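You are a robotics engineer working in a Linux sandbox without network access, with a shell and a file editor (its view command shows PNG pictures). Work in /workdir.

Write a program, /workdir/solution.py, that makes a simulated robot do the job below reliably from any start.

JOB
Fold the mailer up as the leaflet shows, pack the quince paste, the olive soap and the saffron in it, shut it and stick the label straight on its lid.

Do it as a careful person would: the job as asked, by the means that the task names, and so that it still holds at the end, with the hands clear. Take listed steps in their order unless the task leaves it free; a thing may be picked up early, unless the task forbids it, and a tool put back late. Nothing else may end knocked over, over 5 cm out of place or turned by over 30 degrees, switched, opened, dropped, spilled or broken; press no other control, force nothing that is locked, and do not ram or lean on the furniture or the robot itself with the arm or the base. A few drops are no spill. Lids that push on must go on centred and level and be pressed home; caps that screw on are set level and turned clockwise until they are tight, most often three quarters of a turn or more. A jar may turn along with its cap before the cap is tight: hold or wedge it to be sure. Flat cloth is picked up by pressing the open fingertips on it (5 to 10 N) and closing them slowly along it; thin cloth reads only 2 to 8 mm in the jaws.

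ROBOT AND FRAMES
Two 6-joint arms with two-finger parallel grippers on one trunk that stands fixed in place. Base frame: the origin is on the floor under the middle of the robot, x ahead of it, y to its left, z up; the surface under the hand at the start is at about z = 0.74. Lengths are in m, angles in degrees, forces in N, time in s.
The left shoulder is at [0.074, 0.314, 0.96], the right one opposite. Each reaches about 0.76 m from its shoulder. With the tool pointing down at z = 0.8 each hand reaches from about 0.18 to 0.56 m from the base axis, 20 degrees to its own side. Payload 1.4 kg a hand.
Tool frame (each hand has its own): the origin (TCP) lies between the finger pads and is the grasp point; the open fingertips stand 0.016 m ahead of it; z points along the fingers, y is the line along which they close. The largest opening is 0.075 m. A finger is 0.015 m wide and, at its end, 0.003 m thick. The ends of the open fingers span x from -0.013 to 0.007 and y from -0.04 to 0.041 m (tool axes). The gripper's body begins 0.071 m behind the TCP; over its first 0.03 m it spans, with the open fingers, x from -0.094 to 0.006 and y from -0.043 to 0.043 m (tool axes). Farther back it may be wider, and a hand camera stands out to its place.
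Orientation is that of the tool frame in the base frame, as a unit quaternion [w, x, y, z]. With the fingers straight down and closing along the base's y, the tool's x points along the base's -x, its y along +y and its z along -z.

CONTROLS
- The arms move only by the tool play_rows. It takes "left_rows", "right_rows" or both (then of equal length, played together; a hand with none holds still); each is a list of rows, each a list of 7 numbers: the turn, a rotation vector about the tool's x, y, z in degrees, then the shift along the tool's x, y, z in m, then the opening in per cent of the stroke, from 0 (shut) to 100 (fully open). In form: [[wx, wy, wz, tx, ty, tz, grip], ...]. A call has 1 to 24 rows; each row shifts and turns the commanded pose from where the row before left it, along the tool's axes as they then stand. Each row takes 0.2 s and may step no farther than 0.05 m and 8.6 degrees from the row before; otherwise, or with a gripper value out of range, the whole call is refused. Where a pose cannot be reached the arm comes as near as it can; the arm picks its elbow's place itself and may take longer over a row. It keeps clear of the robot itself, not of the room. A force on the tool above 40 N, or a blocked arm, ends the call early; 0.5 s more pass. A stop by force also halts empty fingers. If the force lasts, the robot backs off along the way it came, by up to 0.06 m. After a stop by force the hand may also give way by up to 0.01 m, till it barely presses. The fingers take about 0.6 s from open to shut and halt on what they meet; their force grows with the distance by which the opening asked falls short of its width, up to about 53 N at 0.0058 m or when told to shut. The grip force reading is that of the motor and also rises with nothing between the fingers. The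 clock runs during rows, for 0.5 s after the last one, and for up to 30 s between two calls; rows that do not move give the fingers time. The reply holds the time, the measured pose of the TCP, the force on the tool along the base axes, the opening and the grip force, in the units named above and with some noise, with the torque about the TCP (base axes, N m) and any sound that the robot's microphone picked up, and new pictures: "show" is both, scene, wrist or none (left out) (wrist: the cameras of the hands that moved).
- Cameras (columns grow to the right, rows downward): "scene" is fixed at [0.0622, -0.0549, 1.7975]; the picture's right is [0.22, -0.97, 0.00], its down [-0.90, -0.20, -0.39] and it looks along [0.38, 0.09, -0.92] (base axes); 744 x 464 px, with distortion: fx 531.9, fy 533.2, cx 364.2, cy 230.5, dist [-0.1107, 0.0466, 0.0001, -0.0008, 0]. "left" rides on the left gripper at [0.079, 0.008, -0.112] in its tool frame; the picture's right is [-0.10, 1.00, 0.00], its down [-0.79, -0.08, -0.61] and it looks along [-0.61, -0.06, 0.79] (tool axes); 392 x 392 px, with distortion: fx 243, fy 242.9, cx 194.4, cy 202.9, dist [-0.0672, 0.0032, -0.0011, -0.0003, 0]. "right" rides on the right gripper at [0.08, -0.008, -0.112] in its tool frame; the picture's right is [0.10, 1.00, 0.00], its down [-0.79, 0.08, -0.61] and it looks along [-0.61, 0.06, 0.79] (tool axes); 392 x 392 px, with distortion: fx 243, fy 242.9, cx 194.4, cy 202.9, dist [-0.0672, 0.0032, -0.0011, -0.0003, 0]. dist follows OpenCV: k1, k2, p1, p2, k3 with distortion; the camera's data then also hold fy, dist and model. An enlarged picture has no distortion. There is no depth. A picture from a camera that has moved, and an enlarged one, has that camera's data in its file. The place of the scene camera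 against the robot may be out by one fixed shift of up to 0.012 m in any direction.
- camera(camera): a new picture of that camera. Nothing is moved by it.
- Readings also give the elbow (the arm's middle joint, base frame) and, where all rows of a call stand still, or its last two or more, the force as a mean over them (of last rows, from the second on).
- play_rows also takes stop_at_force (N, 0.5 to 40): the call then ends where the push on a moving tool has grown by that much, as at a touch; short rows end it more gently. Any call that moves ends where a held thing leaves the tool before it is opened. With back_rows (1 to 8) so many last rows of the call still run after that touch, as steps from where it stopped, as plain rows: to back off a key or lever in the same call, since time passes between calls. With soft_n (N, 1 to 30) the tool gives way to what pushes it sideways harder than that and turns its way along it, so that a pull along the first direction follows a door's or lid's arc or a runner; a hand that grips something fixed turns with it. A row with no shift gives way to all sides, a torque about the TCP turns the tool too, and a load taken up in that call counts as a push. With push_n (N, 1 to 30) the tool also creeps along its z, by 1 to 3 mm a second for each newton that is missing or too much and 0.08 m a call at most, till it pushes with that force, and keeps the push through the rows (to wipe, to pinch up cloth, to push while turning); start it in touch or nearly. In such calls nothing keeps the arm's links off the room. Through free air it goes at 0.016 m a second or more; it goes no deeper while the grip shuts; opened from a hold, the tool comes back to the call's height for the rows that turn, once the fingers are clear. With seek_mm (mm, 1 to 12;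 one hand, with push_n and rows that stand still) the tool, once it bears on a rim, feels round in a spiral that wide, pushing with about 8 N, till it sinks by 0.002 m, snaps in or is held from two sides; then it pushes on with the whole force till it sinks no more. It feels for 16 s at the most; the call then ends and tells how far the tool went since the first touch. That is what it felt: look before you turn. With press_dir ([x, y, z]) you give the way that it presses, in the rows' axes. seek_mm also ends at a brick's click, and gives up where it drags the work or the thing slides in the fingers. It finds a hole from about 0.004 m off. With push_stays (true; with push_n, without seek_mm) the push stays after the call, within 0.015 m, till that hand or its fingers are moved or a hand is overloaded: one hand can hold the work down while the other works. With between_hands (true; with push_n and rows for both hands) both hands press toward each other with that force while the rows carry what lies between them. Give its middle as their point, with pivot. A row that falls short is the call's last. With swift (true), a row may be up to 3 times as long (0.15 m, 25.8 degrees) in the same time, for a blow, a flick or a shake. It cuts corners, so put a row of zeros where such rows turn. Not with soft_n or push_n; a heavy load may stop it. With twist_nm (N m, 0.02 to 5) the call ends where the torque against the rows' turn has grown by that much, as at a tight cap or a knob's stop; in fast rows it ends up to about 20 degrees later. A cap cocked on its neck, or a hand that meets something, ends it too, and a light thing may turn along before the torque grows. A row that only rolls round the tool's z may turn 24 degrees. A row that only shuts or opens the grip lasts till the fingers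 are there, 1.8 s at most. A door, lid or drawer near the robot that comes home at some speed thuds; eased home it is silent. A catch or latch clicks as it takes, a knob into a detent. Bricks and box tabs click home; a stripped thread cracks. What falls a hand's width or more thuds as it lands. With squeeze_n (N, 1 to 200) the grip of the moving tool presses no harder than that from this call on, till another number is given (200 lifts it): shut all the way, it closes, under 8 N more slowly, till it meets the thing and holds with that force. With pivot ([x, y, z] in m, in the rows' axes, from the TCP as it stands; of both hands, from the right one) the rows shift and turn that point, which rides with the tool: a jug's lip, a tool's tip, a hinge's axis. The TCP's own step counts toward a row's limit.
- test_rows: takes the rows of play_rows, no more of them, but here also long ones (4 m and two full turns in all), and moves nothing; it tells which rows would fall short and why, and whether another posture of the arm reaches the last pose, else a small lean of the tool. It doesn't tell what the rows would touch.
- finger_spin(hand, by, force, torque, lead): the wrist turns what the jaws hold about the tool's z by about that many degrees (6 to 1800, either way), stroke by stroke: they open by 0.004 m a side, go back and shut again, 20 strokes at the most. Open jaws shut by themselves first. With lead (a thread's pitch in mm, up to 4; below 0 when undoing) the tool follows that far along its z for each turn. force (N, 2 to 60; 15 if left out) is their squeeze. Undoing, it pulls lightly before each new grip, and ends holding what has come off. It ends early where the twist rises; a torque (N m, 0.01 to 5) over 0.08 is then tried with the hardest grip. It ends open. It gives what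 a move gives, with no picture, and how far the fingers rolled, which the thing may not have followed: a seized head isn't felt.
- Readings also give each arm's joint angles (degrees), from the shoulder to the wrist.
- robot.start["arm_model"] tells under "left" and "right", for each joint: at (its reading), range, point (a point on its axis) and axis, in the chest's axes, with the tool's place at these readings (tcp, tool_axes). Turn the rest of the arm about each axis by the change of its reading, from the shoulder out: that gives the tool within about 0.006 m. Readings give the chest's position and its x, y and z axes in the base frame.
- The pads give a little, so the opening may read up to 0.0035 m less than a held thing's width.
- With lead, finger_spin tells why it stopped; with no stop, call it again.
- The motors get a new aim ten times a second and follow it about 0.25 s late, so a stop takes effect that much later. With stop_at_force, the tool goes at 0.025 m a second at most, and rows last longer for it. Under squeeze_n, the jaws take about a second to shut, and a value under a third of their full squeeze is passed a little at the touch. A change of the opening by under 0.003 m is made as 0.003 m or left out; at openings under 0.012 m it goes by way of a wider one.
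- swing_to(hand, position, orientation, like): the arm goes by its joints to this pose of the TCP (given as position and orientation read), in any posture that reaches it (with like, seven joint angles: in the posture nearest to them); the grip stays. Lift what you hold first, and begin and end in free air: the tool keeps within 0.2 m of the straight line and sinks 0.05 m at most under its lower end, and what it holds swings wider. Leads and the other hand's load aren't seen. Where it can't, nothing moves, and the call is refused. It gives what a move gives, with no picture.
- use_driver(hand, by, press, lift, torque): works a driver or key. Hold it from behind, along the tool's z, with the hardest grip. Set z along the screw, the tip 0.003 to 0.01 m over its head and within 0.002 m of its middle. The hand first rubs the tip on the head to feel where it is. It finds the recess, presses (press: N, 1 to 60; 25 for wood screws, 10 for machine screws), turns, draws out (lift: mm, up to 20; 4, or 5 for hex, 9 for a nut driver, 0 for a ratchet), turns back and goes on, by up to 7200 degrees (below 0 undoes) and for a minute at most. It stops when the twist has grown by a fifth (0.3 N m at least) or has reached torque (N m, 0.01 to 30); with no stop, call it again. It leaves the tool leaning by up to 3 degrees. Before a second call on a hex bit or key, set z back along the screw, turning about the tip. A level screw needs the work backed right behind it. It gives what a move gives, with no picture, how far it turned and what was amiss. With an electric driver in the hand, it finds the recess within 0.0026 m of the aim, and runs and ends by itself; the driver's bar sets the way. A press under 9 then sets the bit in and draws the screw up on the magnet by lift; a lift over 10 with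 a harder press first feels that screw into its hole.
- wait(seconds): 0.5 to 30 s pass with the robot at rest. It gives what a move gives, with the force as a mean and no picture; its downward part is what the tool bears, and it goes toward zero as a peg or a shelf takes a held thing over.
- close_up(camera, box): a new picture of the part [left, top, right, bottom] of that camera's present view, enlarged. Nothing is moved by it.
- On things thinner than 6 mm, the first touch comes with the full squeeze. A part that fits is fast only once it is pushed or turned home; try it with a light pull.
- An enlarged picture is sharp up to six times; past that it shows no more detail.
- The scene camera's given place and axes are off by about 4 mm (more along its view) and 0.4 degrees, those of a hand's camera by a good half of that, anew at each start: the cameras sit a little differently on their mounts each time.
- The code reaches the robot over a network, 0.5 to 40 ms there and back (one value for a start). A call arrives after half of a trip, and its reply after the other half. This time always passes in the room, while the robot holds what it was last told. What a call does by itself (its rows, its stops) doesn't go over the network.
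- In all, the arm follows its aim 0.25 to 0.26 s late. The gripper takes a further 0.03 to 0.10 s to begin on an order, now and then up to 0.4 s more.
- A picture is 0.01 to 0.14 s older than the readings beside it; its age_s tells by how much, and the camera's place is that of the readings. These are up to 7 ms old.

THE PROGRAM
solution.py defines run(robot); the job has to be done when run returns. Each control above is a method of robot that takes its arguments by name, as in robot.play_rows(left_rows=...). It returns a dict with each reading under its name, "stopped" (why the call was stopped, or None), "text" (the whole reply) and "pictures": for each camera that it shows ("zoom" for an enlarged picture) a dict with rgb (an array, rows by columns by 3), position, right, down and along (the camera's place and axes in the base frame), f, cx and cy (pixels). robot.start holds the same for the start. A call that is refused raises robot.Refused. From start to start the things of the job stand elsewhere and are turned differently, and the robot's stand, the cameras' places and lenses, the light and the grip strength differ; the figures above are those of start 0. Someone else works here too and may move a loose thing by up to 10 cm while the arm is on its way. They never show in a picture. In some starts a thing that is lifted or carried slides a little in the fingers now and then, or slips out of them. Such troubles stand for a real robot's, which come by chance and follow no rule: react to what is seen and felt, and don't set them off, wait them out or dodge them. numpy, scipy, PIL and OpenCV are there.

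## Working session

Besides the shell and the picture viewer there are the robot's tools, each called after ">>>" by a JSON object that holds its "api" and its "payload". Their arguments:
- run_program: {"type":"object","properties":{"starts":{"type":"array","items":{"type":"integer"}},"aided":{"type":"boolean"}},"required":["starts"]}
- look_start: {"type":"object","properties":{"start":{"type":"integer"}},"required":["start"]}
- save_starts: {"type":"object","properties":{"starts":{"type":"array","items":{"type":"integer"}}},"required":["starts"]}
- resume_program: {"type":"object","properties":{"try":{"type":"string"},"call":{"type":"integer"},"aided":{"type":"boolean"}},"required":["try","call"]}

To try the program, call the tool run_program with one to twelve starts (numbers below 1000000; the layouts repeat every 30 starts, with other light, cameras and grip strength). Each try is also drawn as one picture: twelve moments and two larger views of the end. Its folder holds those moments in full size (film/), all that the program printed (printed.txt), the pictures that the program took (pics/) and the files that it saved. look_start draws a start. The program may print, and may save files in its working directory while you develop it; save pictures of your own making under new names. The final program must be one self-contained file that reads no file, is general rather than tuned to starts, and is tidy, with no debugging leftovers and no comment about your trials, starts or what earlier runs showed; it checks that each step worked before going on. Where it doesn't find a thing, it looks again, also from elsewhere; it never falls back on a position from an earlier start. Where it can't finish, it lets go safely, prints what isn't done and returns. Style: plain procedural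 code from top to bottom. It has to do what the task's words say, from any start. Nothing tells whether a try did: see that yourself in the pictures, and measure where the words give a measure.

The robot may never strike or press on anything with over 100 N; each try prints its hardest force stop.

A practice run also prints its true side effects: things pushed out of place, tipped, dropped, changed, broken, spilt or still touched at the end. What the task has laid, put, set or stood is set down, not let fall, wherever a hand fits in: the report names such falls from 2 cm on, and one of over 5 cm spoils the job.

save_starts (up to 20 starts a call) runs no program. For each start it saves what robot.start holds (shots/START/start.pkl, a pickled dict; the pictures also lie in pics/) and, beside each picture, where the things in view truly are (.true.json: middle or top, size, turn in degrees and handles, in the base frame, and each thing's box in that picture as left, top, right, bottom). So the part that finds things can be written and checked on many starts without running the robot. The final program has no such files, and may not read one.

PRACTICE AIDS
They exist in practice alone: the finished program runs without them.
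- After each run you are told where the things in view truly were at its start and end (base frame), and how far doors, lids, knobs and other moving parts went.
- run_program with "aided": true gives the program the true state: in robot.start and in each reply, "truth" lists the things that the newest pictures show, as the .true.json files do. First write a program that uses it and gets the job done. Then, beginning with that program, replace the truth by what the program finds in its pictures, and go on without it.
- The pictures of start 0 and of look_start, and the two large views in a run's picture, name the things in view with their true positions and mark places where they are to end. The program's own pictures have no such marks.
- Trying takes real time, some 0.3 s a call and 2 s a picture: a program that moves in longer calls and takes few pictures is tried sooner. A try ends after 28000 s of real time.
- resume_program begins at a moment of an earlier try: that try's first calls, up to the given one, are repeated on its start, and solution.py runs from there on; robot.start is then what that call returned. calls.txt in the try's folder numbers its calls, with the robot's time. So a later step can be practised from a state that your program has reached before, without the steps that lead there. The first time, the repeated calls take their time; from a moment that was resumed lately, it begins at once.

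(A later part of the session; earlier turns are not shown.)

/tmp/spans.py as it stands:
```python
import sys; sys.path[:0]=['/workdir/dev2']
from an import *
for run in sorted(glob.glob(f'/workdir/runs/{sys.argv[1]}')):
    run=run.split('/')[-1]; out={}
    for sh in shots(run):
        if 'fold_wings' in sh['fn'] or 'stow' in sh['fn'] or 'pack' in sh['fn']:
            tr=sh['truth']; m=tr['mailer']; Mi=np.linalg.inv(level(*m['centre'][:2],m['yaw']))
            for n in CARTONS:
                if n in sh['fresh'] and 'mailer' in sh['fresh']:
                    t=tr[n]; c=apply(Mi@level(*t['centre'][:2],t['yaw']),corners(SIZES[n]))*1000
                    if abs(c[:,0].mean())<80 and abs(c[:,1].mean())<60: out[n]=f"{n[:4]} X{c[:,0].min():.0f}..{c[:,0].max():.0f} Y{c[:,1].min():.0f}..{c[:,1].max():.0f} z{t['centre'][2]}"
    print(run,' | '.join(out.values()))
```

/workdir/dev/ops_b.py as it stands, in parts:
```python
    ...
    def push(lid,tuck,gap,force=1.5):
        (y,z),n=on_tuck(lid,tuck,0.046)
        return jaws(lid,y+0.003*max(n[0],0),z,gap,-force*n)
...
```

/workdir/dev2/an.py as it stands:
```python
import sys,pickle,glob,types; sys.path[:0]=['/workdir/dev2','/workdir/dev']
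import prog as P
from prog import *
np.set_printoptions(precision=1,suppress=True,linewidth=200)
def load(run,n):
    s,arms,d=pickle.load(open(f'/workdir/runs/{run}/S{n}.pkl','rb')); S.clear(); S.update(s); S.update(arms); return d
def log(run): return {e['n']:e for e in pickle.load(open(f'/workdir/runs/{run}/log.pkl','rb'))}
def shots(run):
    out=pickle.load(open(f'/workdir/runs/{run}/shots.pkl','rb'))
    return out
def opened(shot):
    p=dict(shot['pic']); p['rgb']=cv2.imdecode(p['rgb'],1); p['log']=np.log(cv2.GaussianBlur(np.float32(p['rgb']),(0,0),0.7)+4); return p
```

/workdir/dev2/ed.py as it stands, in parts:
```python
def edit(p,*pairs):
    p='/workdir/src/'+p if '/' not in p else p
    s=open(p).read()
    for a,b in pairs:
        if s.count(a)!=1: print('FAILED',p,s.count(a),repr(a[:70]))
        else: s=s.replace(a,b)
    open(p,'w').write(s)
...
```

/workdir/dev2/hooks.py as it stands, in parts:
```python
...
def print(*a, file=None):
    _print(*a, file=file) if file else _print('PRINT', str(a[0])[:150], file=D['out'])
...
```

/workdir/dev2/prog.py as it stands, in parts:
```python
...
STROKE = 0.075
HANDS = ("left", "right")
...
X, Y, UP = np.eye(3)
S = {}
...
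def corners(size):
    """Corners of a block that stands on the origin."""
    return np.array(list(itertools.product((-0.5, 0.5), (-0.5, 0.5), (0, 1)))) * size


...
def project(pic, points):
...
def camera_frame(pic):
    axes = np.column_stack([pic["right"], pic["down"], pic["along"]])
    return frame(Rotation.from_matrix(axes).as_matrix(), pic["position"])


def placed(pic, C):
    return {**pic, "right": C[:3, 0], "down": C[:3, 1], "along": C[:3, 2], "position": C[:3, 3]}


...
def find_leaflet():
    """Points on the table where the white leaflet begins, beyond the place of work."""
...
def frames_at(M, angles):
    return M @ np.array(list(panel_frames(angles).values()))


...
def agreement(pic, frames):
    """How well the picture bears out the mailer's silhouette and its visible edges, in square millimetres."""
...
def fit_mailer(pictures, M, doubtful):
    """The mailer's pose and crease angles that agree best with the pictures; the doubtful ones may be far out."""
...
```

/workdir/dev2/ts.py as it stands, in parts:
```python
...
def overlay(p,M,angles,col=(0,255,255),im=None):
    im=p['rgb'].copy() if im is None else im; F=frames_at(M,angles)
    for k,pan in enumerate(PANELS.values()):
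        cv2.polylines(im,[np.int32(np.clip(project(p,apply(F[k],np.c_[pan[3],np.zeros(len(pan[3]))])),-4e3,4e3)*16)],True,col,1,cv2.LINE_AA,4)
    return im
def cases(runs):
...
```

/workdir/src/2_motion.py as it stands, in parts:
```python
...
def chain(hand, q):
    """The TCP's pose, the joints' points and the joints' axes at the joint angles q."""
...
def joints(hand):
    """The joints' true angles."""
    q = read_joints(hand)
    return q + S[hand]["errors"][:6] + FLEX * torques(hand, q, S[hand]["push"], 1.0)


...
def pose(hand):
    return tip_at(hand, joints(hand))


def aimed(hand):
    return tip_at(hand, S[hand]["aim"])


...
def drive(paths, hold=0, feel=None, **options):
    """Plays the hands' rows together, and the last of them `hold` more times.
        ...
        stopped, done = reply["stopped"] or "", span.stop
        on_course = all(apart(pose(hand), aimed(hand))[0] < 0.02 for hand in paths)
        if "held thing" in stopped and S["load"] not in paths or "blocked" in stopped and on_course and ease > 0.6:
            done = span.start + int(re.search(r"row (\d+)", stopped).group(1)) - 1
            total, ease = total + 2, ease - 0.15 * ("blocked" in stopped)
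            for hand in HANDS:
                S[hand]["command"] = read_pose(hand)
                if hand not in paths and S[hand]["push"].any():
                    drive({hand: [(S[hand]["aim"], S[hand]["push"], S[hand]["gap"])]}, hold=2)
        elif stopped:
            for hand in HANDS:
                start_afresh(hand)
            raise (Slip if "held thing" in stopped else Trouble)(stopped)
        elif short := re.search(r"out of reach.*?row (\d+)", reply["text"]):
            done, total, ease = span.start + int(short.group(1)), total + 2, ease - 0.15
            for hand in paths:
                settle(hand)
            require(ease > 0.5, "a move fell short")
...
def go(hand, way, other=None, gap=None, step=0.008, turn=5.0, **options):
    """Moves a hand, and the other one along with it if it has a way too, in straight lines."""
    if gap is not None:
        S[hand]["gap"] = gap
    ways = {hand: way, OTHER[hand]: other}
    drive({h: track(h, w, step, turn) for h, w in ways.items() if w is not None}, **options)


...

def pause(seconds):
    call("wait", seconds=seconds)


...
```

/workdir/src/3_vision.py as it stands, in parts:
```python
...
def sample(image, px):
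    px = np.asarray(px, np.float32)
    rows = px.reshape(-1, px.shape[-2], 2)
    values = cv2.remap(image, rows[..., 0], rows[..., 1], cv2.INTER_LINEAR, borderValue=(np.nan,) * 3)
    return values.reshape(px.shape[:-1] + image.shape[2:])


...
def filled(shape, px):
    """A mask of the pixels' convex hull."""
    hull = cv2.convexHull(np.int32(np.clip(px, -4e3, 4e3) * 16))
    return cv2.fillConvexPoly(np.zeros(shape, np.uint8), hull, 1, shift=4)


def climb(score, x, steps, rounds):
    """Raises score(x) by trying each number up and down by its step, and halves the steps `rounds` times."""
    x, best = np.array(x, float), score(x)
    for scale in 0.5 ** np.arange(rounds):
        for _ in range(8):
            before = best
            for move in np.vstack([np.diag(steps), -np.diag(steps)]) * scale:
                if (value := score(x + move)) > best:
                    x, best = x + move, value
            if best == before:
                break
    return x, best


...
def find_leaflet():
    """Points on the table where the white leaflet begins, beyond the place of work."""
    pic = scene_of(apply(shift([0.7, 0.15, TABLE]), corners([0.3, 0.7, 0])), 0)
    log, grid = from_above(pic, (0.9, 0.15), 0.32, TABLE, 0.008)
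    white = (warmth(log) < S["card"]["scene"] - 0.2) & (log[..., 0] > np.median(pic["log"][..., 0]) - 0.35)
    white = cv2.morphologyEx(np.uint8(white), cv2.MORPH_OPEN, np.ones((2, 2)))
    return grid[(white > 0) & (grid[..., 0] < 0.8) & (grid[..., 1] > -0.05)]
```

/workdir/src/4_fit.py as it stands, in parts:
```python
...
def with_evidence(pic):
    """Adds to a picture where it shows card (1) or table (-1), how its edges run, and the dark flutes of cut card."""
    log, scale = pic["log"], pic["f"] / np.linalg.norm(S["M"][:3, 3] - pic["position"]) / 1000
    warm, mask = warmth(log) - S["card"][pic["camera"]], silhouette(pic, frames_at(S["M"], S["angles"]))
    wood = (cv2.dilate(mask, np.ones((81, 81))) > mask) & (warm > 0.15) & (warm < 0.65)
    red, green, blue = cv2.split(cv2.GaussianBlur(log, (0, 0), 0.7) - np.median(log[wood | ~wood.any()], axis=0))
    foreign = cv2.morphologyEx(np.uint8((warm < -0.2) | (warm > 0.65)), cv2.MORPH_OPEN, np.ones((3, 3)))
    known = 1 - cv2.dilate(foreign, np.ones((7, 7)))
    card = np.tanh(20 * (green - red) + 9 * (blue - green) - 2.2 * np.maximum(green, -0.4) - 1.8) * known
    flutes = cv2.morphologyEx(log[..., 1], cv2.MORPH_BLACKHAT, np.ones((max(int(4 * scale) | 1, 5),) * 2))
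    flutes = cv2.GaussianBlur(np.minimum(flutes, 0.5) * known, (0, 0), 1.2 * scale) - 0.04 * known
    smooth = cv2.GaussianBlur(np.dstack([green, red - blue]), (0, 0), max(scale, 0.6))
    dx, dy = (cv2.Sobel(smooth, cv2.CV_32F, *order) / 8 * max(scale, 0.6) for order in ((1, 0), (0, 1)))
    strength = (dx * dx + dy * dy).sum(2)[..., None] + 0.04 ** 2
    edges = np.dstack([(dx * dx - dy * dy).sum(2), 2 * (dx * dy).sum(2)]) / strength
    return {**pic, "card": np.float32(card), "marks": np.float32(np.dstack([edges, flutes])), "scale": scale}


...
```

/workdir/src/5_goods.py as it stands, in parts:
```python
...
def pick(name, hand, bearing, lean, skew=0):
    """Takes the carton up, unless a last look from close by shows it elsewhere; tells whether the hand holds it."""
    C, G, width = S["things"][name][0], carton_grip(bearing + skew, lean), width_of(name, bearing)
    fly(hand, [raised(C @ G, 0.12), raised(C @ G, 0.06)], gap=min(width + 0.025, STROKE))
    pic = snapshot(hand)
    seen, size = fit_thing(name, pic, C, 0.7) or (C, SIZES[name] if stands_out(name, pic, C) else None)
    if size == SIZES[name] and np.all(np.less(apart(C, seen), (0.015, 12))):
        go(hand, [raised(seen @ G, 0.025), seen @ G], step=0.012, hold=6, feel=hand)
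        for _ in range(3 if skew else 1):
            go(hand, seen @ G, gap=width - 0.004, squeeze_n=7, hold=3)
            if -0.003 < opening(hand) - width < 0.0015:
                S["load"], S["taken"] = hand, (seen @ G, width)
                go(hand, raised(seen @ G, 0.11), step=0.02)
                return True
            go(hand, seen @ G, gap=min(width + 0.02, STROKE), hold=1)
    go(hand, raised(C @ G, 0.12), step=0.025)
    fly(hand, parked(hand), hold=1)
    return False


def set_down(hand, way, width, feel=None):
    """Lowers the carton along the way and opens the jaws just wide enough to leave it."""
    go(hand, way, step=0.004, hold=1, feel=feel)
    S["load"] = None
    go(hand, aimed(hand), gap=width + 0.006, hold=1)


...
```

```bash
cd /workdir; ls runs/103_start64/pics | grep -E "^06[0-9].*png"; cat > /tmp/leaf2.py <<'EOF'
import sys,pickle,json; sys.path[:0]=['/workdir/dev2','/workdir/dev']
import prog as P
from prog import *
from PIL import Image
run,snap,n=sys.argv[1:4]
T=pickle.load(open(f'/workdir/runs/{run}/S{snap}.pkl','rb'))
s=[t for t in T if isinstance(t,dict) and 'card' in t][0]; S.update(s)
print(S['card'])
j=json.load(open(f'/workdir/runs/{run}/pics/{n}_zoom.json'))
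pic={k:np.array(v) if isinstance(v,list) else v for k,v in j.items()}; pic['rgb']=np.array(Image.open(f'/workdir/runs/{run}/pics/{n}_zoom.png').convert('RGB'))
pic['log']=np.log(cv2.GaussianBlur(np.float32(pic['rgb']),(0,0),0.7)+4)
pic=placed(pic,S['scene']['correction']@camera_frame(pic))
P.scene_of=lambda *a:pic
pts=find_leaflet(); im=pic['rgb'].copy()
for p in project(pic,pts): cv2.circle(im,tuple(int(v) for v in p),1,(255,0,0),-1)
print(pts[:,0].min()); Image.fromarray(im).save('/tmp/leaf.png')
EOF
python3 /tmp/leaf2.py 103_start64 68 062
```

```text
060_zoom.png
061_zoom.png
062_zoom.png
063_zoom.png
064_zoom.png
069_right.png
{'scene': np.float64(0.35000000000000075), 'left': np.float64(0.4300000000000008), 'right': np.float64(0.3100000000000007)}
0.5800000000000001
```

View /tmp/leaf.png

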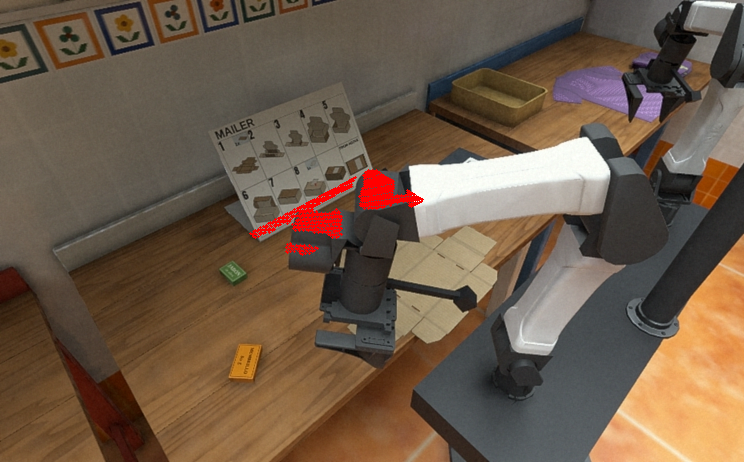

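```bash
cd /workdir; python3 - <<'EOF'
import pickle,glob,os,json,numpy as np
rows={}
for d in glob.glob('shots/*'):
    k=int(os.path.basename(d)); p=pickle.load(open(d+'/start.pkl','rb'))['pictures']['scene']
    rows[k]=(np.round(p['position'],2),np.round(p['along'],2),round(p['f']))
for r in glob.glob('runs/*_start*'):
    k=int(r.split('start')[1])
    if k not in rows and os.path.exists(r+'/pics/000_scene.json'):
        p=json.load(open(r+'/pics/000_scene.json')); rows[k]=(np.round(p['position'],2),np.round(p['along'],2),round(p['f']))
odd=[k for k in sorted(rows) if abs(rows[k][0][1])>0.2 or rows[k][0][0]>0.25]
for k in odd: print(k,k%30,*rows[k])
print(len(rows),'starts; usual:',np.min([rows[k][0] for k in rows if k not in odd],0),np.max([rows[k][0] for k in rows if k not in odd],0))
print(sorted(rows))
EOF
```

```text
4 4 [0.29 0.01 1.81] [ 0.11  0.16 -0.98] 340
5 5 [ 0.3  -0.07  1.83] [ 0.16  0.13 -0.98] 416
12 12 [ 0.32 -0.07  1.78] [ 0.23  0.1  -0.97] 564
14 14 [ 0.17 -0.38  2.05] [ 0.17  0.26 -0.95] 549
15 15 [0.16 0.71 1.52] [ 0.19 -0.6  -0.78] 480
16 16 [0.09 0.36 2.19] [ 0.16 -0.17 -0.97] 476
17 17 [ 0.28 -0.19  1.84] [ 0.15  0.27 -0.95] 404
19 19 [ 0.36 -0.04  1.81] [ 0.06  0.14 -0.99] 322
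20 20 [ 0.32 -0.1   1.81] [ 0.14  0.25 -0.96] 395
21 21 [ 0.3  -0.09  1.81] [ 0.22  0.13 -0.97] 490
22 22 [0.31 0.28 1.81] [ 0.11 -0.16 -0.98] 343
23 23 [0.21 0.35 1.77] [ 0.13 -0.24 -0.96] 314
24 24 [ 0.3  -0.1   1.82] [ 0.13  0.1  -0.99] 452
25 25 [ 0.2  -0.24  1.75] [ 0.11  0.32 -0.94] 536
26 26 [ 0.37 -0.14  1.82] [ 0.12  0.1  -0.99] 406
28 28 [ 0.24 -0.55  1.66] [ 0.21  0.49 -0.84] 396
29 29 [0.27 0.03 1.75] [ 0.16 -0.01 -0.99] 378
30 0 [ 0.08 -0.31  2.12] [ 0.29  0.28 -0.92] 564
33 3 [ 0.35 -0.02  1.85] [ 0.1   0.06 -0.99] 443
40 10 [ 0.3  -0.03  1.83] [ 0.07  0.2  -0.98] 367
41 11 [0.24 0.26 1.78] [ 0.18 -0.22 -0.96] 381
46 16 [ 0.19 -0.23  1.83] [ 0.22  0.28 -0.93] 422
49 19 [ 0.33 -0.08  1.84] [ 0.15  0.11 -0.98] 404
50 20 [ 0.35 -0.04  1.86] [ 0.02  0.15 -0.99] 336
51 21 [0.31 0.29 1.79] [ 0.22 -0.23 -0.95] 472
52 22 [0.24 0.25 1.8 ] [ 0.17 -0.15 -0.97] 355
53 23 [0.24 0.3  1.79] [ 0.09 -0.19 -0.98] 308
56 26 [ 0.38 -0.12  1.82] [ 0.07  0.07 -1.  ] 369
57 27 [0.12 0.23 1.76] [ 0.24 -0.04 -0.97] 439
60 0 [0.27 0.03 1.8 ] [ 0.14  0.1  -0.98] 464
63 3 [0.32 0.01 1.85] [ 0.15  0.06 -0.99] 474
64 4 [-0.02  0.72  1.52] [ 0.54 -0.49 -0.68] 452
65 5 [ 0.27 -0.02  1.83] [ 0.2   0.11 -0.97] 408
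67 7 [0.04 0.22 2.12] [ 0.2  -0.14 -0.97] 519
72 12 [ 0.37 -0.11  1.78] [ 0.08  0.16 -0.98] 463
73 13 [ 0.27 -0.31  1.81] [ 0.21  0.32 -0.92] 400
74 14 [ 0.33 -0.06  1.78] [ 0.21  0.08 -0.98] 553
76 16 [0.29 0.16 1.85] [ 0.11 -0.02 -0.99] 412
77 17 [ 0.2  -0.46  1.7 ] [ 0.26  0.53 -0.81] 475
79 19 [0.38 0.14 1.81] [ 0.08 -0.1  -0.99] 298
80 20 [ 0.27 -0.05  1.81] [ 0.18  0.2  -0.96] 427
81 21 [-0.01  0.26  2.16] [ 0.35 -0.17 -0.92] 564
82 22 [0.33 0.27 1.82] [ 0.15 -0.2  -0.97] 420
83 23 [-0.12  0.28  2.05] [ 0.39 -0.1  -0.92] 564
84 24 [ 0.21 -0.23  1.77] [ 0.16  0.27 -0.95] 501
86 26 [ 0.37 -0.13  1.82] [ 0.12  0.11 -0.99] 402
89 29 [0.27 0.04 1.75] [ 0.16 -0.02 -0.99] 366
95 5 [-0.18 -0.65  2.19] [ 0.41  0.43 -0.8 ] 564
96 6 [0.07 1.2  2.14] [ 0.19 -0.64 -0.75] 564
107 17 [ 0.28 -0.07  1.86] [ 0.1   0.13 -0.99] 320
109 19 [ 0.26 -0.24  1.8 ] [ 0.21  0.24 -0.95] 437
116 26 [ 0.32 -0.07  1.81] [ 0.19  0.07 -0.98] 483
118 28 [0.26 0.06 1.84] [ 0.22 -0.12 -0.97] 555
119 29 [0.2  0.35 1.78] [ 0.2  -0.3  -0.93] 418
98 starts; usual: [ 0.04 -0.2   1.72] [0.25 0.19 2.19]
[0, 1, 2, 3, 4, 5, 6, 7, 8, 9, 10, 11, 12, 13, 14, 15, 16, 17, 18, 19, 20, 21, 22, 23, 24, 25, 26, 27, 28, 29, 30, 31, 32, 33, 34, 35, 38, 39, 40, 41, 42, 43, 44, 45, 46, 47, 48, 49, 50, 51, 52, 53, 54, 55, 56, 57, 58, 59, 60, 61, 62, 63, 64, 65, 66, 67, 68, 69, 70, 71, 72, 73, 74, 75, 76, 77, 78, 79, 80, 81, 82, 83, 84, 85, 86, 87, 88, 89, 95, 96, 97, 105, 107, 108, 109, 116, 118, 119]
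```

```bash
cd /workdir; python3 /tmp/spans.py '103_*'; echo; python3 /tmp/spans.py '102_*'; grep -E "stow|press_lid|lower_lid|shut_lid" runs/103_start{69,79}/log.txt | cut -c10-260
```

```text
103_start61 oliv X-64..-24 Y-27..33 z0.752 | quin X-24..24 Y-33..42 z0.752 | saff X25..61 Y-29..23 z0.751
103_start64 
103_start65 oliv X-51..-10 Y-30..31 z0.752
103_start66 oliv X-73..-33 Y-27..33 z0.752 | quin X-33..15 Y-37..38 z0.752 | saff X15..51 Y-24..28 z0.751
103_start67 oliv X-66..-24 Y-25..36 z0.752 | quin X-25..24 Y-33..43 z0.752 | saff X22..59 Y-29..24 z0.751
103_start69 oliv X-73..-32 Y-28..33 z0.752 | quin X-33..16 Y-35..41 z0.752 | saff X14..52 Y-27..26 z0.751
103_start72 oliv X-67..-22 Y-21..42 z0.752 | quin X-17..32 Y-34..42 z0.752 | saff X31..68 Y-25..27 z0.751
103_start73 oliv X-70..-28 Y-29..32 z0.752 | quin X-26..23 Y-40..36 z0.752 | saff X22..60 Y-25..28 z0.751
103_start74 oliv X-51..-10 Y-27..34 z0.752
103_start77 oliv X-67..-24 Y-28..34 z0.752 | quin X-24..24 Y-32..43 z0.752 | saff X25..61 Y-27..25 z0.751
103_start78 oliv X-65..-23 Y-26..36 z0.752 | quin X-19..29 Y-26..49 z0.752 | saff X31..67 Y-28..24 z0.751
103_start79 oliv X-75..-34 Y-26..35 z0.752 | quin X-35..14 Y-28..48 z0.752 | saff X14..51 Y-26..27 z0.751

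102_start30 oliv X-68..-28 Y-30..30 z0.752 | quin X-27..21 Y-36..39 z0.752 | saff X20..56 Y-27..25 z0.751
102_start32 oliv X-64..-24 Y-24..36 z0.752 | quin X-24..24 Y-27..48 z0.752 | saff X23..61 Y-30..23 z0.751
102_start33 oliv X-63..-23 Y-25..35 z0.752 | quin X-21..28 Y-33..42 z0.752 | saff X27..64 Y-27..26 z0.751
102_start38 oliv X-62..-22 Y-29..31 z0.752 | quin X-22..27 Y-33..43 z0.752 | saff X26..63 Y-24..28 z0.751
102_start41 oliv X-65..-24 Y-23..37 z0.752 | quin X-25..24 Y-27..49 z0.752 | saff X23..60 Y-28..25 z0.751
102_start45 oliv X-72..-31 Y-22..38 z0.752 | quin X-32..17 Y-30..46 z0.752 | saff X16..53 Y-26..27 z0.751
102_start46 oliv X-65..-19 Y-22..41 z0.752 | quin X-15..33 Y-28..47 z0.752 | saff X33..69 Y-27..25 z0.751
102_start49 oliv X-67..-25 Y-27..34 z0.752 | quin X-26..24 Y-37..39 z0.752 | saff X22..60 Y-27..27 z0.751
102_start53 oliv X-70..-24 Y-29..35 z0.752 | quin X-23..25 Y-33..42 z0.752 | saff X25..62 Y-27..26 z0.751
102_start55 oliv X-66..-23 Y-26..36 z0.752 | quin X-21..27 Y-32..43 z0.752 | saff X28..64 Y-28..24 z0.751
102_start56 oliv X-71..-30 Y-26..34 z0.752 | quin X-31..18 Y-29..47 z0.752 | saff X19..56 Y-26..27 z0.751
102_start58 oliv X-63..-22 Y-25..36 z0.752 | quin X-17..31 Y-30..45 z0.752 | saff X30..66 Y-24..28 z0.751
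start69/log.txt:..stow(olive soap,left,0,28,(-0.032, -0.032, -0.032)) @1029-1051 905s True (414,135,164.9) in box[-32.3,0.1,-90.0] z0.752 t0
start69/log.txt:..stow(quince paste,left,0,28,(0.026, 0.026, 0.006)) @1105-1129 971s True (407,97,-15.1) in box[6.7,1.9,90.0] z0.752 t0
start69/log.txt:..stow(saffron,right,270,15,(0.048, 0.056, 0.041)) @1153-1177 1013s True (396,72,162.9) in box[32.6,-0.5,-91.0] z0.751 t0
start69/log.txt:== 11 shut_lid @1295 1140s real 2163s cpu 113s
start69/log.txt:.lower_lid() @1326-1334 1190s M(410,100,-88.1) t0 mine[-2.8,-0.9,-1.8] ba91 fr90 LBE90 LFE90 LI99 LO90 LT80 LW100 li78 RBE90 RFE90 RI95 RO90 RT84 RW99 tu100
start69/log.txt:.press_lid() @1334-1372 1228s M(419,87,-87.1) t0 mine[-16.1,-8.4,-2.8] ba91 fr90 LBE90 LFE90 LI99 LO90 LT80 LW115 li83 RBE90 RFE90 RI95 RO90 RT84 RW99 tu96
start69/log.txt:FAIL the lid doesn't stay shut ['shut_lid:1942'] @1379
start69/log.txt:.press_lid() @1405-1409 1275s M(419,87,-87.1) t0 mine[-0.2,-2.5,-0.8] ba91 fr89 LBE90 LFE90 LI99 LO90 LT80 LW133 li92 RBE90 RFE90 RI95 RO90 RT84 RW99 tu88
start79/log.txt:..stow(olive soap,left,0,28,(-0.032, -0.032, -0.032)) @1383-1405 1140s True (410,140,-20.5) in box[-28.2,1.4,90.0] z0.752 t0
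start79/log.txt:..stow(quince paste,left,0,28,(0.026, 0.026, 0.006)) @1519-1543 1261s True (403,102,160.5) in box[10.8,8.2,-89.0] z0.752 t0
start79/log.txt:..stow(saffron,right,270,15,(0.048, 0.056, 0.041)) @1682-1706 1406s True (388,86,158.5) in box[30.7,0.5,-91.0] z0.751 t0
start79/log.txt:== 11 shut_lid @1824 1533s real 2624s cpu 147s
start79/log.txt:.lower_lid() @1855-1863 1585s M(412,100,-89.5) t0 mine[-2.0,-5.9,-0.2] ba91 fr90 LBE90 LFE90 LI99 LO90 LT80 LW100 li78 RBE90 RFE90 RI99 RO90 RT80 RW99 tu99
start79/log.txt:.press_lid() @1863-1899 1621s M(414,93,-89.5) t0 mine[-9.0,-7.8,-0.2] ba91 fr89 LBE90 LFE90 LI99 LO90 LT80 LW133 li92 RBE90 RFE90 RI99 RO90 RT80 RW99 tu88
```

```bash
cd /workdir; for s in 69 79 66 72 78; do l=$(grep "pick(saffron,right,270,15)\|pick(saffron,right,90" runs/103_start$s/log.txt | grep True | tail -1); echo "$s $l" | cut -c1-140; r=$(echo "$l" | grep -o "@[0-9]*-[0-9]*" | tr -d @); a=${r%-*}; b=${r#*-}; /tmp/g 103_start$s $((b-6)) $((b-2)) "s/\|M.*//" 120;  grep "stow(saff" runs/103_start$s/log.txt | cut -c1-140; /tmp/g 103_start$s $((b+12)) $((b+16)) "s/\|M.*//" 120; done
```

```text
69 ..pick(saffron,right,270,15) @1137-1153 993s True (377,-182,151.9) in box[283.3,45.9,-103.0] z0.86 t1
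1147 pick:1212 |r p[290,44,3] e[1,-1,-1] F[-1,0,1] g75 
1149 pick:1212 |r p[289,44,4] e[0,0,0] F[-1,0,1] g75 
1151 pick:1214 |r p[296,36,1] e[6,-8,-3] F[1,0,0] g52/4 
..stow(saffron,right,270,15,(0.048, 0.056, 0.041)) @1153-1177 1013s True (396,72,162.9) in box[32.6,-0.5,-91.0] z0.751 t0
1165 set_down:1227 |r p[41,-1,6] e[2,-1,-1] F[4,-2,1] g52/7 
1167 set_down:1227 |r p[39,-1,6] e[0,-1,-1] F[1,1,0] g52/7 
1169 set_down:1229 |r p[44,-3,3] e[5,-3,-4] F[-2,2,2] g58 
79 ..pick(saffron,right,270,15) @1666-1682 1385s True (390,-231,85.5) in box[328.1,113.0,-164.0] z0.863 t1
1676 pick:1212 |r p[327,99,3] e[1,-1,-1] F[0,0,2] g75 
1678 pick:1212 |r p[326,99,4] e[0,0,0] F[0,0,0] g75 
1680 pick:1214 |r p[335,94,3] e[10,-6,-2] F[0,-1,1] g52/4 
..stow(saffron,right,270,15,(0.048, 0.056, 0.041)) @1682-1706 1406s True (388,86,158.5) in box[30.7,0.5,-91.0] z0.751 t0
1694 set_down:1227 |r p[40,-1,6] e[0,-1,-1] F[8,-2,1] g52/4 
1696 set_down:1227 |r p[39,0,7] e[0,0,0] F[3,-1,0] g52/5 
1698 set_down:1229 |r p[42,0,5] e[3,0,-2] F[2,0,2] g58 
66 ..pick(saffron,right,270,15) @1282-1298 1187s True (322,-174,172.9) in box[298.3,24.4,-78.0] z0.862 t1
1292 pick:1212 |r p[302,27,4] e[1,0,0] F[0,1,1] g75 
1294 pick:1212 |r p[301,26,4] e[0,-1,0] F[1,-1,0] g75 
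1296 pick:1214 |r p[308,24,2] e[7,-3,-2] F[0,2,3] g52/10 
..stow(saffron,right,270,15,(0.048, 0.056, 0.041)) @1298-1322 1208s True (386,84,159.9) in box[33.5,1.0,-91.0] z0.751 t0
1310 set_down:1227 |r p[39,-1,7] e[-1,-1,0] F[4,0,1] g52/9 
1312 set_down:1227 |r p[39,0,5] e[0,0,-2] F[4,0,1] g52/10 
1314 set_down:1229 |r p[43,1,2] e[4,1,-5] F[3,-1,2] g58 
72 ..pick(saffron,right,270,15) @1179-1195 1096s True (413,-338,-117.3) in box[416.5,160.3,-8.0] z0.86 t1
1189 pick:1212 |r p[410,155,5] e[2,0,1] F[0,1,2] g75 
1191 pick:1212 |r p[410,155,5] e[1,0,1] F[1,0,1] g75 
1193 pick:1214 |r p[416,152,10] e[8,-3,6] F[0,-3,0] g53 
..stow(saffron,right,270,15,(0.048, 0.056, 0.041)) @1195-1219 1119s True (384,63,-19.3) in box[48.4,0.8,90.0] z0.751 t0
1207 set_down:1227 |r p[44,1,17] e[5,1,10] F[6,-1,8] g51/8 
1209 set_down:1227 |r p[44,1,15] e[5,1,8] F[-2,2,9] g52/9 
1211 set_down:1229 |r p[43,2,16] e[4,2,9] F[-1,0,1] g58 
78 ..pick(saffron,right,90,15) @1420-1436 1352s True (369,-223,-160.6) in box[330.4,86.2,-51.0] z0.863 t0
1430 pick:1212 |r p[327,82,3] e[0,-1,-1] F[-1,1,0] g75 
1432 pick:1212 |r p[327,84,7] e[0,1,3] F[0,1,-1] g75 
1434 pick:1214 |r p[327,80,-1] e[0,-2,-5] F[1,-2,1] g52/11 
..stow(saffron,right,90,15,(0.048, 0.056, 0.041)) @1436-1460 1374s True (381,73,160.4) in box[48.4,-1.5,-90.0] z0.751 t0
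1448 set_down:1227 |r p[39,1,6] e[-1,1,-1] F[-3,1,2] g52/12 
1450 set_down:1227 |r p[39,0,6] e[0,0,-1] F[-1,0,0] g52/10 
1452 set_down:1229 |r p[40,0,6] e[0,0,-2] F[4,-1,0] g58 
```

```bash
cd /workdir; sed -n 1,60p dev2/ts.py; sed -n 60,125p dev2/hooks.py
```

```text
"""offline test of the mailer fit on saved see-shots"""
import sys,time; sys.path[:0]=['/workdir/dev2','/workdir/dev']
from an import *
NAMES = {"front wall": "front", "back wall": "back", "lid": "lid", "tuck flap": "tuck"}
for s_ in HANDS:
    for a,b in (("front ear","front ear"),("back ear","back ear"),("lid wing","wing"),("outer wall","outer"),("wall top","top"),("inner wall","inner")): NAMES[f"{s_} {a}"]=f"{s_} {b}"
def short(k): return ''.join(w[0] for w in k.split()).upper() if ' ' in k else k[:2]
def truth(s):
    t=s['truth']['mailer']; M=s['gauge']@level(*t['centre'][:2],t['yaw'])
    return level(*M[:2,3],yaw_of(M)),{NAMES[k[7:]]:t['now'] for k,t in s['truth'].items() if 'now' in t and k[7:] in NAMES}
def groups(sh):
    out=[]
    for i,s in enumerate(sh):
        if 'see' in s['fn']:
            if out and out[-1][-1]==i-1 and sh[i-1]['pic']['camera']!='scene': out[-1].append(i)
            else: out.append([i])
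    return out
def cards(run):
    f=max(glob.glob(f'/workdir/runs/{run}/S*.pkl'),key=lambda f:int(f.split('/S')[-1][:-4])); S['card']=pickle.load(open(f,'rb'))[0]['card']
def overlay(p,M,angles,col=(0,255,255),im=None):
    im=p['rgb'].copy() if im is None else im; F=frames_at(M,angles)
    for k,pan in enumerate(PANELS.values()):
        cv2.polylines(im,[np.int32(np.clip(project(p,apply(F[k],np.c_[pan[3],np.zeros(len(pan[3]))])),-4e3,4e3)*16)],True,col,1,cv2.LINE_AA,4)
    return im
def cases(runs):
    for run in runs:
        sh=shots(run); cards(run); last=None
        for g in groups(sh):
            s=sh[g[0]]
            if last is not None and g[0]==last+1 and s['ask']==sh[last]['ask'] and s['n']-sh[last]['n']<4: last=g[-1]; continue
            last=g[-1]; Mt,at_=truth(sh[g[-1]]); ask=s['ask']; S['M']=s['M']
            start={k:(ask[k] if k in ask and abs(ask[k]-at_.get(k,ask[k]))<25 else at_.get(k,v)+(4 if 'ear' in k or k in('lid','tuck') else 0)) for k,v in {**s['angles'],**ask}.items()}
            S['angles']=start; yield run,g,s['M'],start,ask,Mt,at_,[with_evidence(opened(sh[i])) for i in g]
def one(args):
    run,cams,sets,skip=args; out=[]
    for k,v in sets.items(): setattr(P,k,v)
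    for run,g,M0,start,ask,Mt,at_,pics in cases([run]):
        if skip and set(ask)<={'front','tuck'} and ask and max(ask.values())<40: continue
        S['M']=M0; S['angles']=dict(start); pics=[p for p in pics if p['camera'][0] in cams] or pics
        t0=time.process_time(); M,a=fit_mailer(pics,M0,list(ask)); E=np.linalg.inv(Mt)@M
        out.append(([E[0,3]*1e3,E[1,3]*1e3,yaw_of(E)],[a[k]-at_[k] for k in ask if k in at_],
          f"{run[4:]} {g[0]:3d} {''.join(p['camera'][0] for p in pics)} [{E[0,3]*1e3:.1f},{E[1,3]*1e3:.1f},{yaw_of(E):.1f}] m{mismatch(pics,frames_at(M,a)):.2f} {time.process_time()-t0:.0f}s "+' '.join(f"{'*' if k in ask else ''}{short(k)}{v:.0f}/{at_.get(k,np.nan):.0f}" for k,v in a.items() if k in ask or abs(v-at_.get(k,v))>6)))
    return out
if __name__=='__main__':
    import multiprocessing,os
    cv2.setNumThreads(1); sets=eval(os.environ.get('SET','{}')); runs=[r.split('/')[-1] for a in sys.argv[3:] for r in sorted(glob.glob(f'/workdir/runs/{a}'))]
    out=sum(multiprocessing.Pool(2).map(one,[(r,sys.argv[1],sets,os.environ.get('SKIP')) for r in runs],1),[])
    lim=float(sys.argv[2])
    for e,a,t in out:
        if max(np.abs(e[:2]).max()/3,abs(e[2])/1.2,*(np.abs(a)/7),0)>lim: print(t)
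    e=np.array([o[0] for o in out]); a=np.abs(sum((o[1] for o in out),[]))
    print(len(out),'mean',e.mean(0),'rms',np.sqrt((e**2).mean(0)),'angles med/90/max',np.percentile(a,[50,90,100]))
def checkpoint():
    _pk.dump(({k: v for k, v in S.items() if k != "robot" and k not in HANDS}, {h: {**S[h], "sightings": S[h]["sightings"] if not S["angles"] else []} for h in HANDS},
              {k: D[k] for k in ("n", "truth", "gauge")}), open(f"S{D['n']}.pkl", "wb"))
def _wrap(name, save):
    f = globals()[name]
    @_ft.wraps(f)
    def wrapper(*a, **kw):
        if save and not __import__('os').path.exists(f"S{D['n']}.pkl"): checkpoint()
        n0, t0 = D["n"], S["reply"].get("time_s", 0)
        args = ','.join(fmt(x) if isinstance(x, np.ndarray) and x.shape == (4, 4) else str(x) for x in a if not callable(x))
        D["depth"] += 1
        try:
            r = f(*a, **kw)
        except Trouble as e:
            say(f"{'.' * D['depth']}{name}({args}) @{n0}-{D['n']} TROUBLE {e} {state()}"); raise
        finally:
            D["depth"] -= 1
        extra = state()
        if name == "find": extra = f"{fmt(r)} off{off(r, true_pose(a[0]))}" + ('' if S["things"][a[0]][1] == SIZES[a[0]] else ' STANDS')
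        if name in ("pick", "shove", "stow"):
            t = D["truth"].get(a[0]); extra = f"{bool(r)} " + (f"{fmt(true_pose(a[0]))} in box{off(true_pose(a[0]), true_pose())} z{t['centre'][2]} t{t['tilt']}" if t else '')
        if name in ("take_label", "lay_label", "press_label"):
            t = D["truth"].get("label"); extra += f" label{off(true_pose('label'), true_pose())} z{t['foot_top_z']} t{t['tilt']}" if t else ''
        if name == "sight": extra = f"{len(S[a[0]]['sightings'])} views miss{np.round(calibrate(a[0]), 1)} err{np.round(S[a[0]]['errors'][:6], 1)} {np.round(S[a[0]]['errors'][6:9] * 1000)}"; args = a[0]
        say(f"{'.' * (D['depth'] + 1)}{name}({args}) @{n0}-{D['n']} {S['reply'].get('time_s', 0):.0f}s {extra}")
        return r
    globals()[name] = wrapper
_find_blank = find_blank
def find_blank():
    r = _find_blank()
    if "mailer" in D["truth"] and not D.get("gauged"):
        D["gauge"] = np.eye(4); D["gauge"] = S["M"] @ np.linalg.inv(true_pose()); D["gauged"] = True
    return r
_see = see
def see(creases={}, **kw):
    D["ask"] = dict(creases)
    n0 = len(D["shots"]); M0 = S["M"]
    if S["held"]: follow(); M0 = S["M"]
    held = S["held"]
    try: _see(creases)
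    finally:
        ta = true_angles()
        say('.' * (D['depth'] + 1) + f"see @{D['n']} {''.join(s['pic']['camera'][0] for s in D['shots'][n0:])} {off(M0, true_pose())}->{off(S['M'], true_pose())} m{D['mis']:.2f} " + ' '.join(f"{'*' * (k in creases)}{_short(k)}{v:.0f}/{ta.get(k, np.nan):.0f}" for k, v in S["angles"].items() if k in creases or abs(v - ta.get(k, v)) > 6))
    if D["cheat"]:
        S["M"] = true_pose(); S["M"] = level(*S["M"][:2, 3], yaw_of(S["M"])); S["held"] = held
        S["angles"].update({k: ta.get(k, v) for k, v in S["angles"].items()})
_mismatch = mismatch
def mismatch(*a):
    D["mis"] = _mismatch(*a); return D["mis"]
for _n in ("sight find shove pick drag break_crease raise_back crease_back push_front_wall pinch carry hand_over push_ear stand_back_wall_up roll_side latch_side "
           "withdraw stow pack push_wing bend_tuck take_over_tuck lower_lid press_lid take_label lay_label press_label").split():
    if _n in globals(): _wrap(_n, _n not in ("find", "sight", "pick"))
def steps(a=0, b=99, cheat=None):
    if cheat is not None: D["cheat"] = cheat
    for k, (step, name) in list(enumerate(STEPS))[a:b]:
        checkpoint(); say(f"== {k} {step.__name__} @{D['n']} {S['reply'].get('time_s', 0):.0f}s real {_time.time() - D['t0']:.0f}s cpu {_time.process_time():.0f}s")
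        def traced():
            try: step()
            except Trouble as e:
                say("FAIL", e, [f"{f.name}:{f.lineno}" for f in _tb.extract_tb(e.__traceback__) if f.name not in ('wrapper', 'traced', 'require')], f"@{D['n']}"); checkpoint()
                scene_of(apply(S["M"], corners([0.4, 0.4, 0.2])), 0); raise
        if not attempt(traced, D.get("tries", 3)): raise Trouble("gave up")
def run(robot):
    D.update(out=open("log.txt", "w", buffering=1), calls=open("calls_log.txt", "w", buffering=1), t0=_time.time(), n=0, log=[], shots=[], truth={}, gauge=np.eye(4), gauged=False)
    np.set_printoptions(precision=1, suppress=True)
    if not RESUME: begin(robot)
```

```bash
cd /workdir; cat > /tmp/v.py <<'EOF'
import sys; sys.path[:0]=['/workdir/dev2','/workdir/dev']
from ts import *
from PIL import Image
run=sys.argv[1]; idx=int(sys.argv[2])
cs=list(cases([run])); print(len(cs))
run,g,M0,start,ask,Mt,at_,pics=cs[idx]
S['M']=M0; S['angles']=dict(ask)|{k:v for k,v in start.items() if k not in ask}
M,a=fit_mailer(pics,M0,list(ask))
print(ask,a,{k:at_[k] for k in a})
print([agreement(p,frames_at(M,a)) for p in pics],[agreement(p,frames_at(Mt,at_)) for p in pics])
ims=[overlay(p,Mt,at_,(0,255,0),overlay(p,M,a,(255,0,0))) for p in pics]
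H=max(i.shape[0] for i in ims)
Image.fromarray(np.hstack([np.pad(i,((0,H-i.shape[0]),(0,0),(0,0))) for i in ims])).save('/tmp/v.png')
EOF
python3 /tmp/v.py 103_start64 2
```

```text
4Traceback (most recent call last):
  File "/tmp/v.py", line 8, in <module>
    M,a=fit_mailer(pics,M0,list(ask))
        ~~~~~~~~~~^^^^^^^^^^^^^^^^^^^
  File "/workdir/dev2/prog.py", line 1048, in fit_mailer
    names = list(dict.fromkeys([*doubtful, *loose_creases()]))
                                            ~~~~~~~~~~~~~^^
  File "/workdir/dev2/prog.py", line 1041, in loose_creases
    fast = [name for side in S["latched"] for name in PANELS
                             ~^^^^^^^^^^^
KeyError: 'latched'
```

View /tmp/v.png

```text
The path /tmp/v.png does not exist. Please provide a valid path.
```

```bash
cd /workdir; sed -i "s/^cs=list/S['latched']=[]; cs=list/" /tmp/v.py; python3 /tmp/v.py 103_start64 2
```

```text
4
{'back': 52, 'lid': 0, 'front': np.float64(21.149709666166782), 'tuck': 15} {'back': np.float64(27.20462713100687), 'lid': np.float64(18.483005561969286), 'front': np.float64(19.601651080309583), 'tuck': np.float64(32.65254945002517)} {'back': 38.4, 'lid': -0.4, 'front': 22.8, 'tuck': 15.7}
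[np.float64(51898.29650205235), np.float64(82864.5987254894), np.float64(52166.87251680955)] [np.float64(47841.13597331608), np.float64(79275.04673121015), np.float64(53280.95513845118)]
```

View /tmp/v.png

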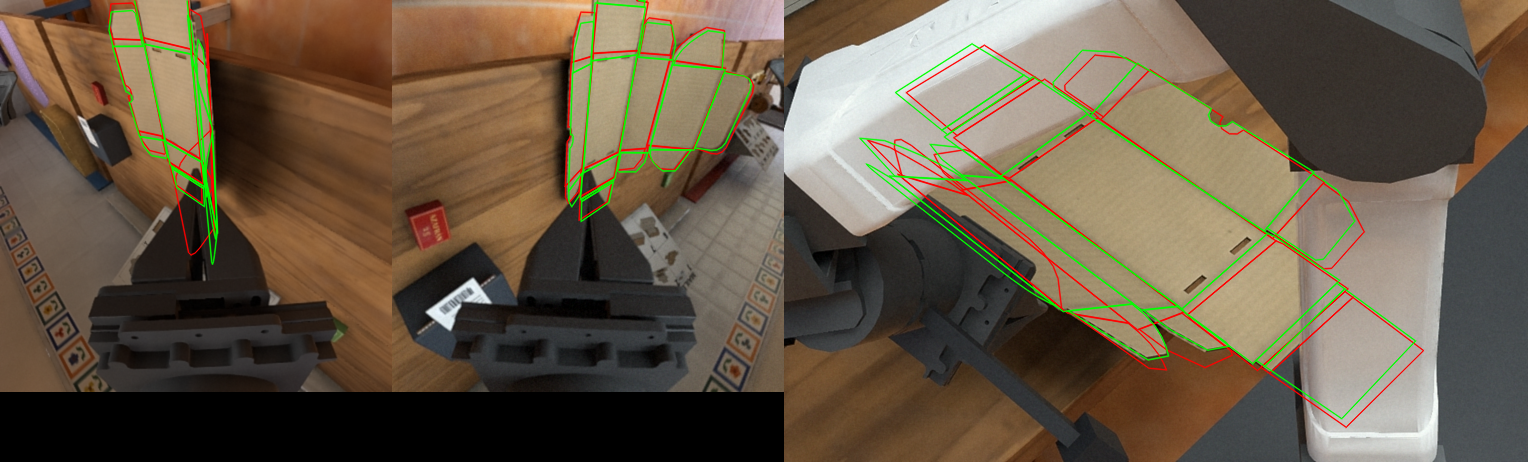

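```bash
cd /workdir; sed -n 1,59p dev2/hooks.py | cut -c1-220; cat dev2/an.py | head -30
```

```text
# ================= development hooks
import re as _re, sys as _sys, pickle as _pk, traceback as _tb, time as _time, functools as _ft
D = dict(mis=-1, n=0, truth={}, gauge=np.eye(4), log=[], shots=[], cheat=False, depth=0, fresh=[])
_NAMES = {"front wall": "front", "back wall": "back", "lid": "lid", "tuck flap": "tuck"}
for _s in HANDS:
    for _a, _b in (("front ear", "front ear"), ("back ear", "back ear"), ("lid wing", "wing"), ("outer wall", "outer"), ("wall top", "top"), ("inner wall", "inner")):
        _NAMES[f"{_s} {_a}"] = f"{_s} {_b}"
def _short(k): return ''.join(w[0] for w in k.split()).upper() if ' ' in k else k[:2]
def say(*a): print(*a, file=D['out'])
def true_angles(): return {_NAMES[k[7:]]: t["now"] for k, t in D["truth"].items() if "now" in t and k[7:] in _NAMES}
def true_pose(name="mailer"):
    t = D["truth"].get(name)
    if t is None: return None
    z = TABLE + CARD / 2 if name == "mailer" else t["centre"][2] - t["size"][2] / 2
    return D["gauge"] @ level(*t["centre"][:2], t["yaw"], z)
def fmt(T): return 'None' if T is None else f"({T[0,3]*1000:.0f},{T[1,3]*1000:.0f},{yaw_of(T):.1f})"
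def off(A, B):
    if A is None or B is None: return '-'
    E = np.linalg.inv(B) @ A
    return f"[{E[0,3]*1000:.1f},{E[1,3]*1000:.1f},{yaw_of(E):.1f}]"
def state():
    M = true_pose()
    return f"M{fmt(M)} t{D['truth'].get('mailer',{}).get('tilt')} mine{off(S['M'], M)} " + ' '.join(f"{_short(k)}{v:.0f}" for k, v in sorted(true_angles().items()) if abs(v) > 1.5)
_call = call
def call(name, **kw):
    r = _call(name, **kw)
    D["n"] += 1
    if name == "test_rows":
        if "fall short" in r["text"]: say(f"  ?? {D['n']} {[f.name + ':' + str(f.lineno) for f in _tb.extract_stack()[-5:-2]]} " + _re.sub(r"(, \d+)+ ", "..", r["text"])[:200])
        return r
    if "truth" in r:
        D["truth"].update({t["name"]: t for t in r["truth"]}); D["fresh"] = [t["name"] for t in r["truth"]]
    stack = [f.name for f in _tb.extract_stack() if f.filename == say.__code__.co_filename and f.name not in ('call', 'drive', 'go', 'fly', 'wrapper', 'run', 'experiment', 'steps', '<lambda>', 'traced', 'attempt')]
    line = next((f.lineno for f in _tb.extract_stack()[::-1] if f.name == stack[-1]), 0) if stack else 0
    if "left_position" in r:
        Mi = np.linalg.inv(S["M"]); s = f"{D['n']} {r.get('time_s', 0):.0f}s {stack[-1] if stack else ''}:{line}"
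        for h in HANDS:
            if h + "_rows" in kw:
                T, A = pose(h), aimed(h)
                s += f" |{h[0]} p{np.round(apply(Mi, T[:3, 3]) * 1000).astype(int).tolist()} e{np.round(Mi[:3, :3] @ (T[:3, 3] - A[:3, 3]) * 1000).astype(int).tolist()} F{np.round(Mi[:3, :3] @ r[h + '_ft_force']).astype(
        s = s.replace(', ', ',')
        if "truth" in r: s += ' |' + state()
        heard = [l for l in r["text"].splitlines() if "heard" in l.lower()]
        if r.get("stopped") or "out of reach" in r["text"] or heard:
            note = f"  !! {D['n']} {stack[-1] if stack else ''}:{line} {r.get('stopped') or ''} {' '.join(heard)} " + ' '.join(l for l in r['text'].splitlines() if 'out of reach' in l)[:200]
            s += '\n' + note
            if "held thing" not in note: say(note[:260])
        print(s, file=D['calls'])
        D["log"].append(dict(n=D["n"], fn=stack, line=line, q={h: joints(h) for h in HANDS}, aim={h: S[h]["aim"] for h in HANDS}, gap={h: r[h + "_opening"] for h in HANDS},
                             F={h: r[h + "_ft_force"] for h in HANDS}, errors={h: S[h]["errors"] for h in HANDS}, M=S["M"], true=true_pose(), angles=true_angles(), mine=dict(S["angles"])))
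    return r
_snapshot = snapshot
def snapshot(camera, box=None):
    pic = _snapshot(camera, box)
    stack = [f.name for f in _tb.extract_stack() if f.filename == say.__code__.co_filename and f.name not in ('wrapper', 'run', 'experiment', 'steps', '<lambda>', 'snapshot')]
    D["shots"].append(dict(n=D["n"], fn=stack, pic={k: (cv2.imencode('.png', v)[1] if k == 'rgb' else v) for k, v in pic.items() if k != 'log'}, truth=dict(D["truth"]), fresh=D["fresh"], gauge=D["gauge"],
                           M=S["M"], angles=dict(S["angles"]), q={h: joints(h) for h in HANDS}, tip={h: pose(h) for h in HANDS}, gap={h: opening(h) for h in HANDS}, held=S["held"], ask=D.get("ask"),
                           things=dict(S["things"])))
    return pic
import sys,pickle,glob,types; sys.path[:0]=['/workdir/dev2','/workdir/dev']
import prog as P
from prog import *
np.set_printoptions(precision=1,suppress=True,linewidth=200)
def load(run,n):
    s,arms,d=pickle.load(open(f'/workdir/runs/{run}/S{n}.pkl','rb')); S.clear(); S.update(s); S.update(arms); return d
def log(run): return {e['n']:e for e in pickle.load(open(f'/workdir/runs/{run}/log.pkl','rb'))}
def shots(run):
    out=pickle.load(open(f'/workdir/runs/{run}/shots.pkl','rb'))
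    return out
def opened(shot):
    p=dict(shot['pic']); p['rgb']=cv2.imdecode(p['rgb'],1); p['log']=np.log(cv2.GaussianBlur(np.float32(p['rgb']),(0,0),0.7)+4); return p
```

```bash
cd /workdir; cat > /tmp/e.py <<'EOF'
import sys; sys.path.insert(0,'/workdir/dev2')
from ed import edit
edit('2_motion.py',
("""                    drive({hand: [(S[hand]["aim"], S[hand]["push"], S[hand]["gap"])]}, hold=2)
""","""                    stay(hand, S[hand]["gap"], hold=2)
"""),
("""def pause(seconds):
""","""def stay(hand, gap, **options):
    \"\"\"Sets the jaws while the arm keeps its place and its push.\"\"\"
    drive({hand: [(S[hand]["aim"], S[hand]["push"], gap)]}, **options)


def pause(seconds):
"""))
edit('3_vision.py',
("""def climb(score, x, steps, rounds):
""","""def arms_in(pic, links, thickness):
    \"\"\"A mask of where so many links of each arm, from the shoulder on, may stand in a scene picture.\"\"\"
    mask, block = np.zeros(pic["log"].shape[:2], np.uint8), corners(thickness) - thickness / 2 * UP
    for hand in HANDS:
        points = np.vstack([chain(hand, joints(hand))[1][:5] + S[hand]["errors"][6:9], pose(hand)[:3, 3]])
        for a, b in zip(points[:links], points[1:]):
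            mask |= filled(mask.shape, project(pic, np.vstack([a + block, b + block])))
    return mask


def climb(score, x, steps, rounds):
"""),
("""    white = cv2.morphologyEx(np.uint8(white), cv2.MORPH_OPEN, np.ones((2, 2)))
""","""    white &= sample(np.float32(arms_in(pic, 5, 0.16)), project(pic, grid)) < 0.5
    white = cv2.morphologyEx(np.uint8(white), cv2.MORPH_OPEN, np.ones((2, 2)))
"""))
edit('4_fit.py',
("""    known = 1 - cv2.dilate(foreign, np.ones((7, 7)))
""","""    if pic["camera"] == "scene":
        foreign |= arms_in(pic, 3, 0.07)
    known = 1 - cv2.dilate(foreign, np.ones((7, 7)))
"""))
edit('5_goods.py',
("""            go(hand, seen @ G, gap=width - 0.004, squeeze_n=7, hold=3)
""","""            stay(hand, width - 0.004, squeeze_n=7, hold=5)
"""),
("""            go(hand, seen @ G, gap=min(width + 0.02, STROKE), hold=1)
""","""            stay(hand, min(width + 0.02, STROKE), hold=1)
"""),
("""    go(hand, aimed(hand), gap=width + 0.006, hold=1)
""","""    stay(hand, width + 0.006, hold=1)
"""))
edit('7_close.py',("(0.048, 0.056, 0.041)","(0.048, 0.056, 0.044)"))
EOF
python3 /tmp/e.py; python3 dev2/build.py -; cat > /tmp/v2.py <<'EOF'
import sys; sys.path[:0]=['/workdir/dev2','/workdir/dev']
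from ts import *
from PIL import Image
out=[]
for run,fn,links,th in (('103_start64','find_leaflet',5,0.16),('103_start64','see',3,0.07),('103_start77','see',3,0.07),('102_start45','see',3,0.07)):
    load(run,max(int(f.split('/S')[-1][:-4]) for f in glob.glob(f'/workdir/runs/{run}/S*.pkl')))
    ss=[s for s in shots(run) if fn in s['fn'] and s['pic']['camera']=='scene']; s=ss[len(ss)//2]
    P.joints=lambda h:s['q'][h]
    p=opened(s); m=arms_in(p,links,th); im=p['rgb'].copy(); cv2.drawContours(im,cv2.findContours(m,cv2.RETR_LIST,cv2.CHAIN_APPROX_SIMPLE)[0],-1,(255,0,0),2); out.append(im)
Image.fromarray(np.vstack([np.hstack(out[:2]),np.hstack(out[2:])])).save('/tmp/v.png')
EOF
python3 /tmp/v2.py
```

```text
(no output)
```

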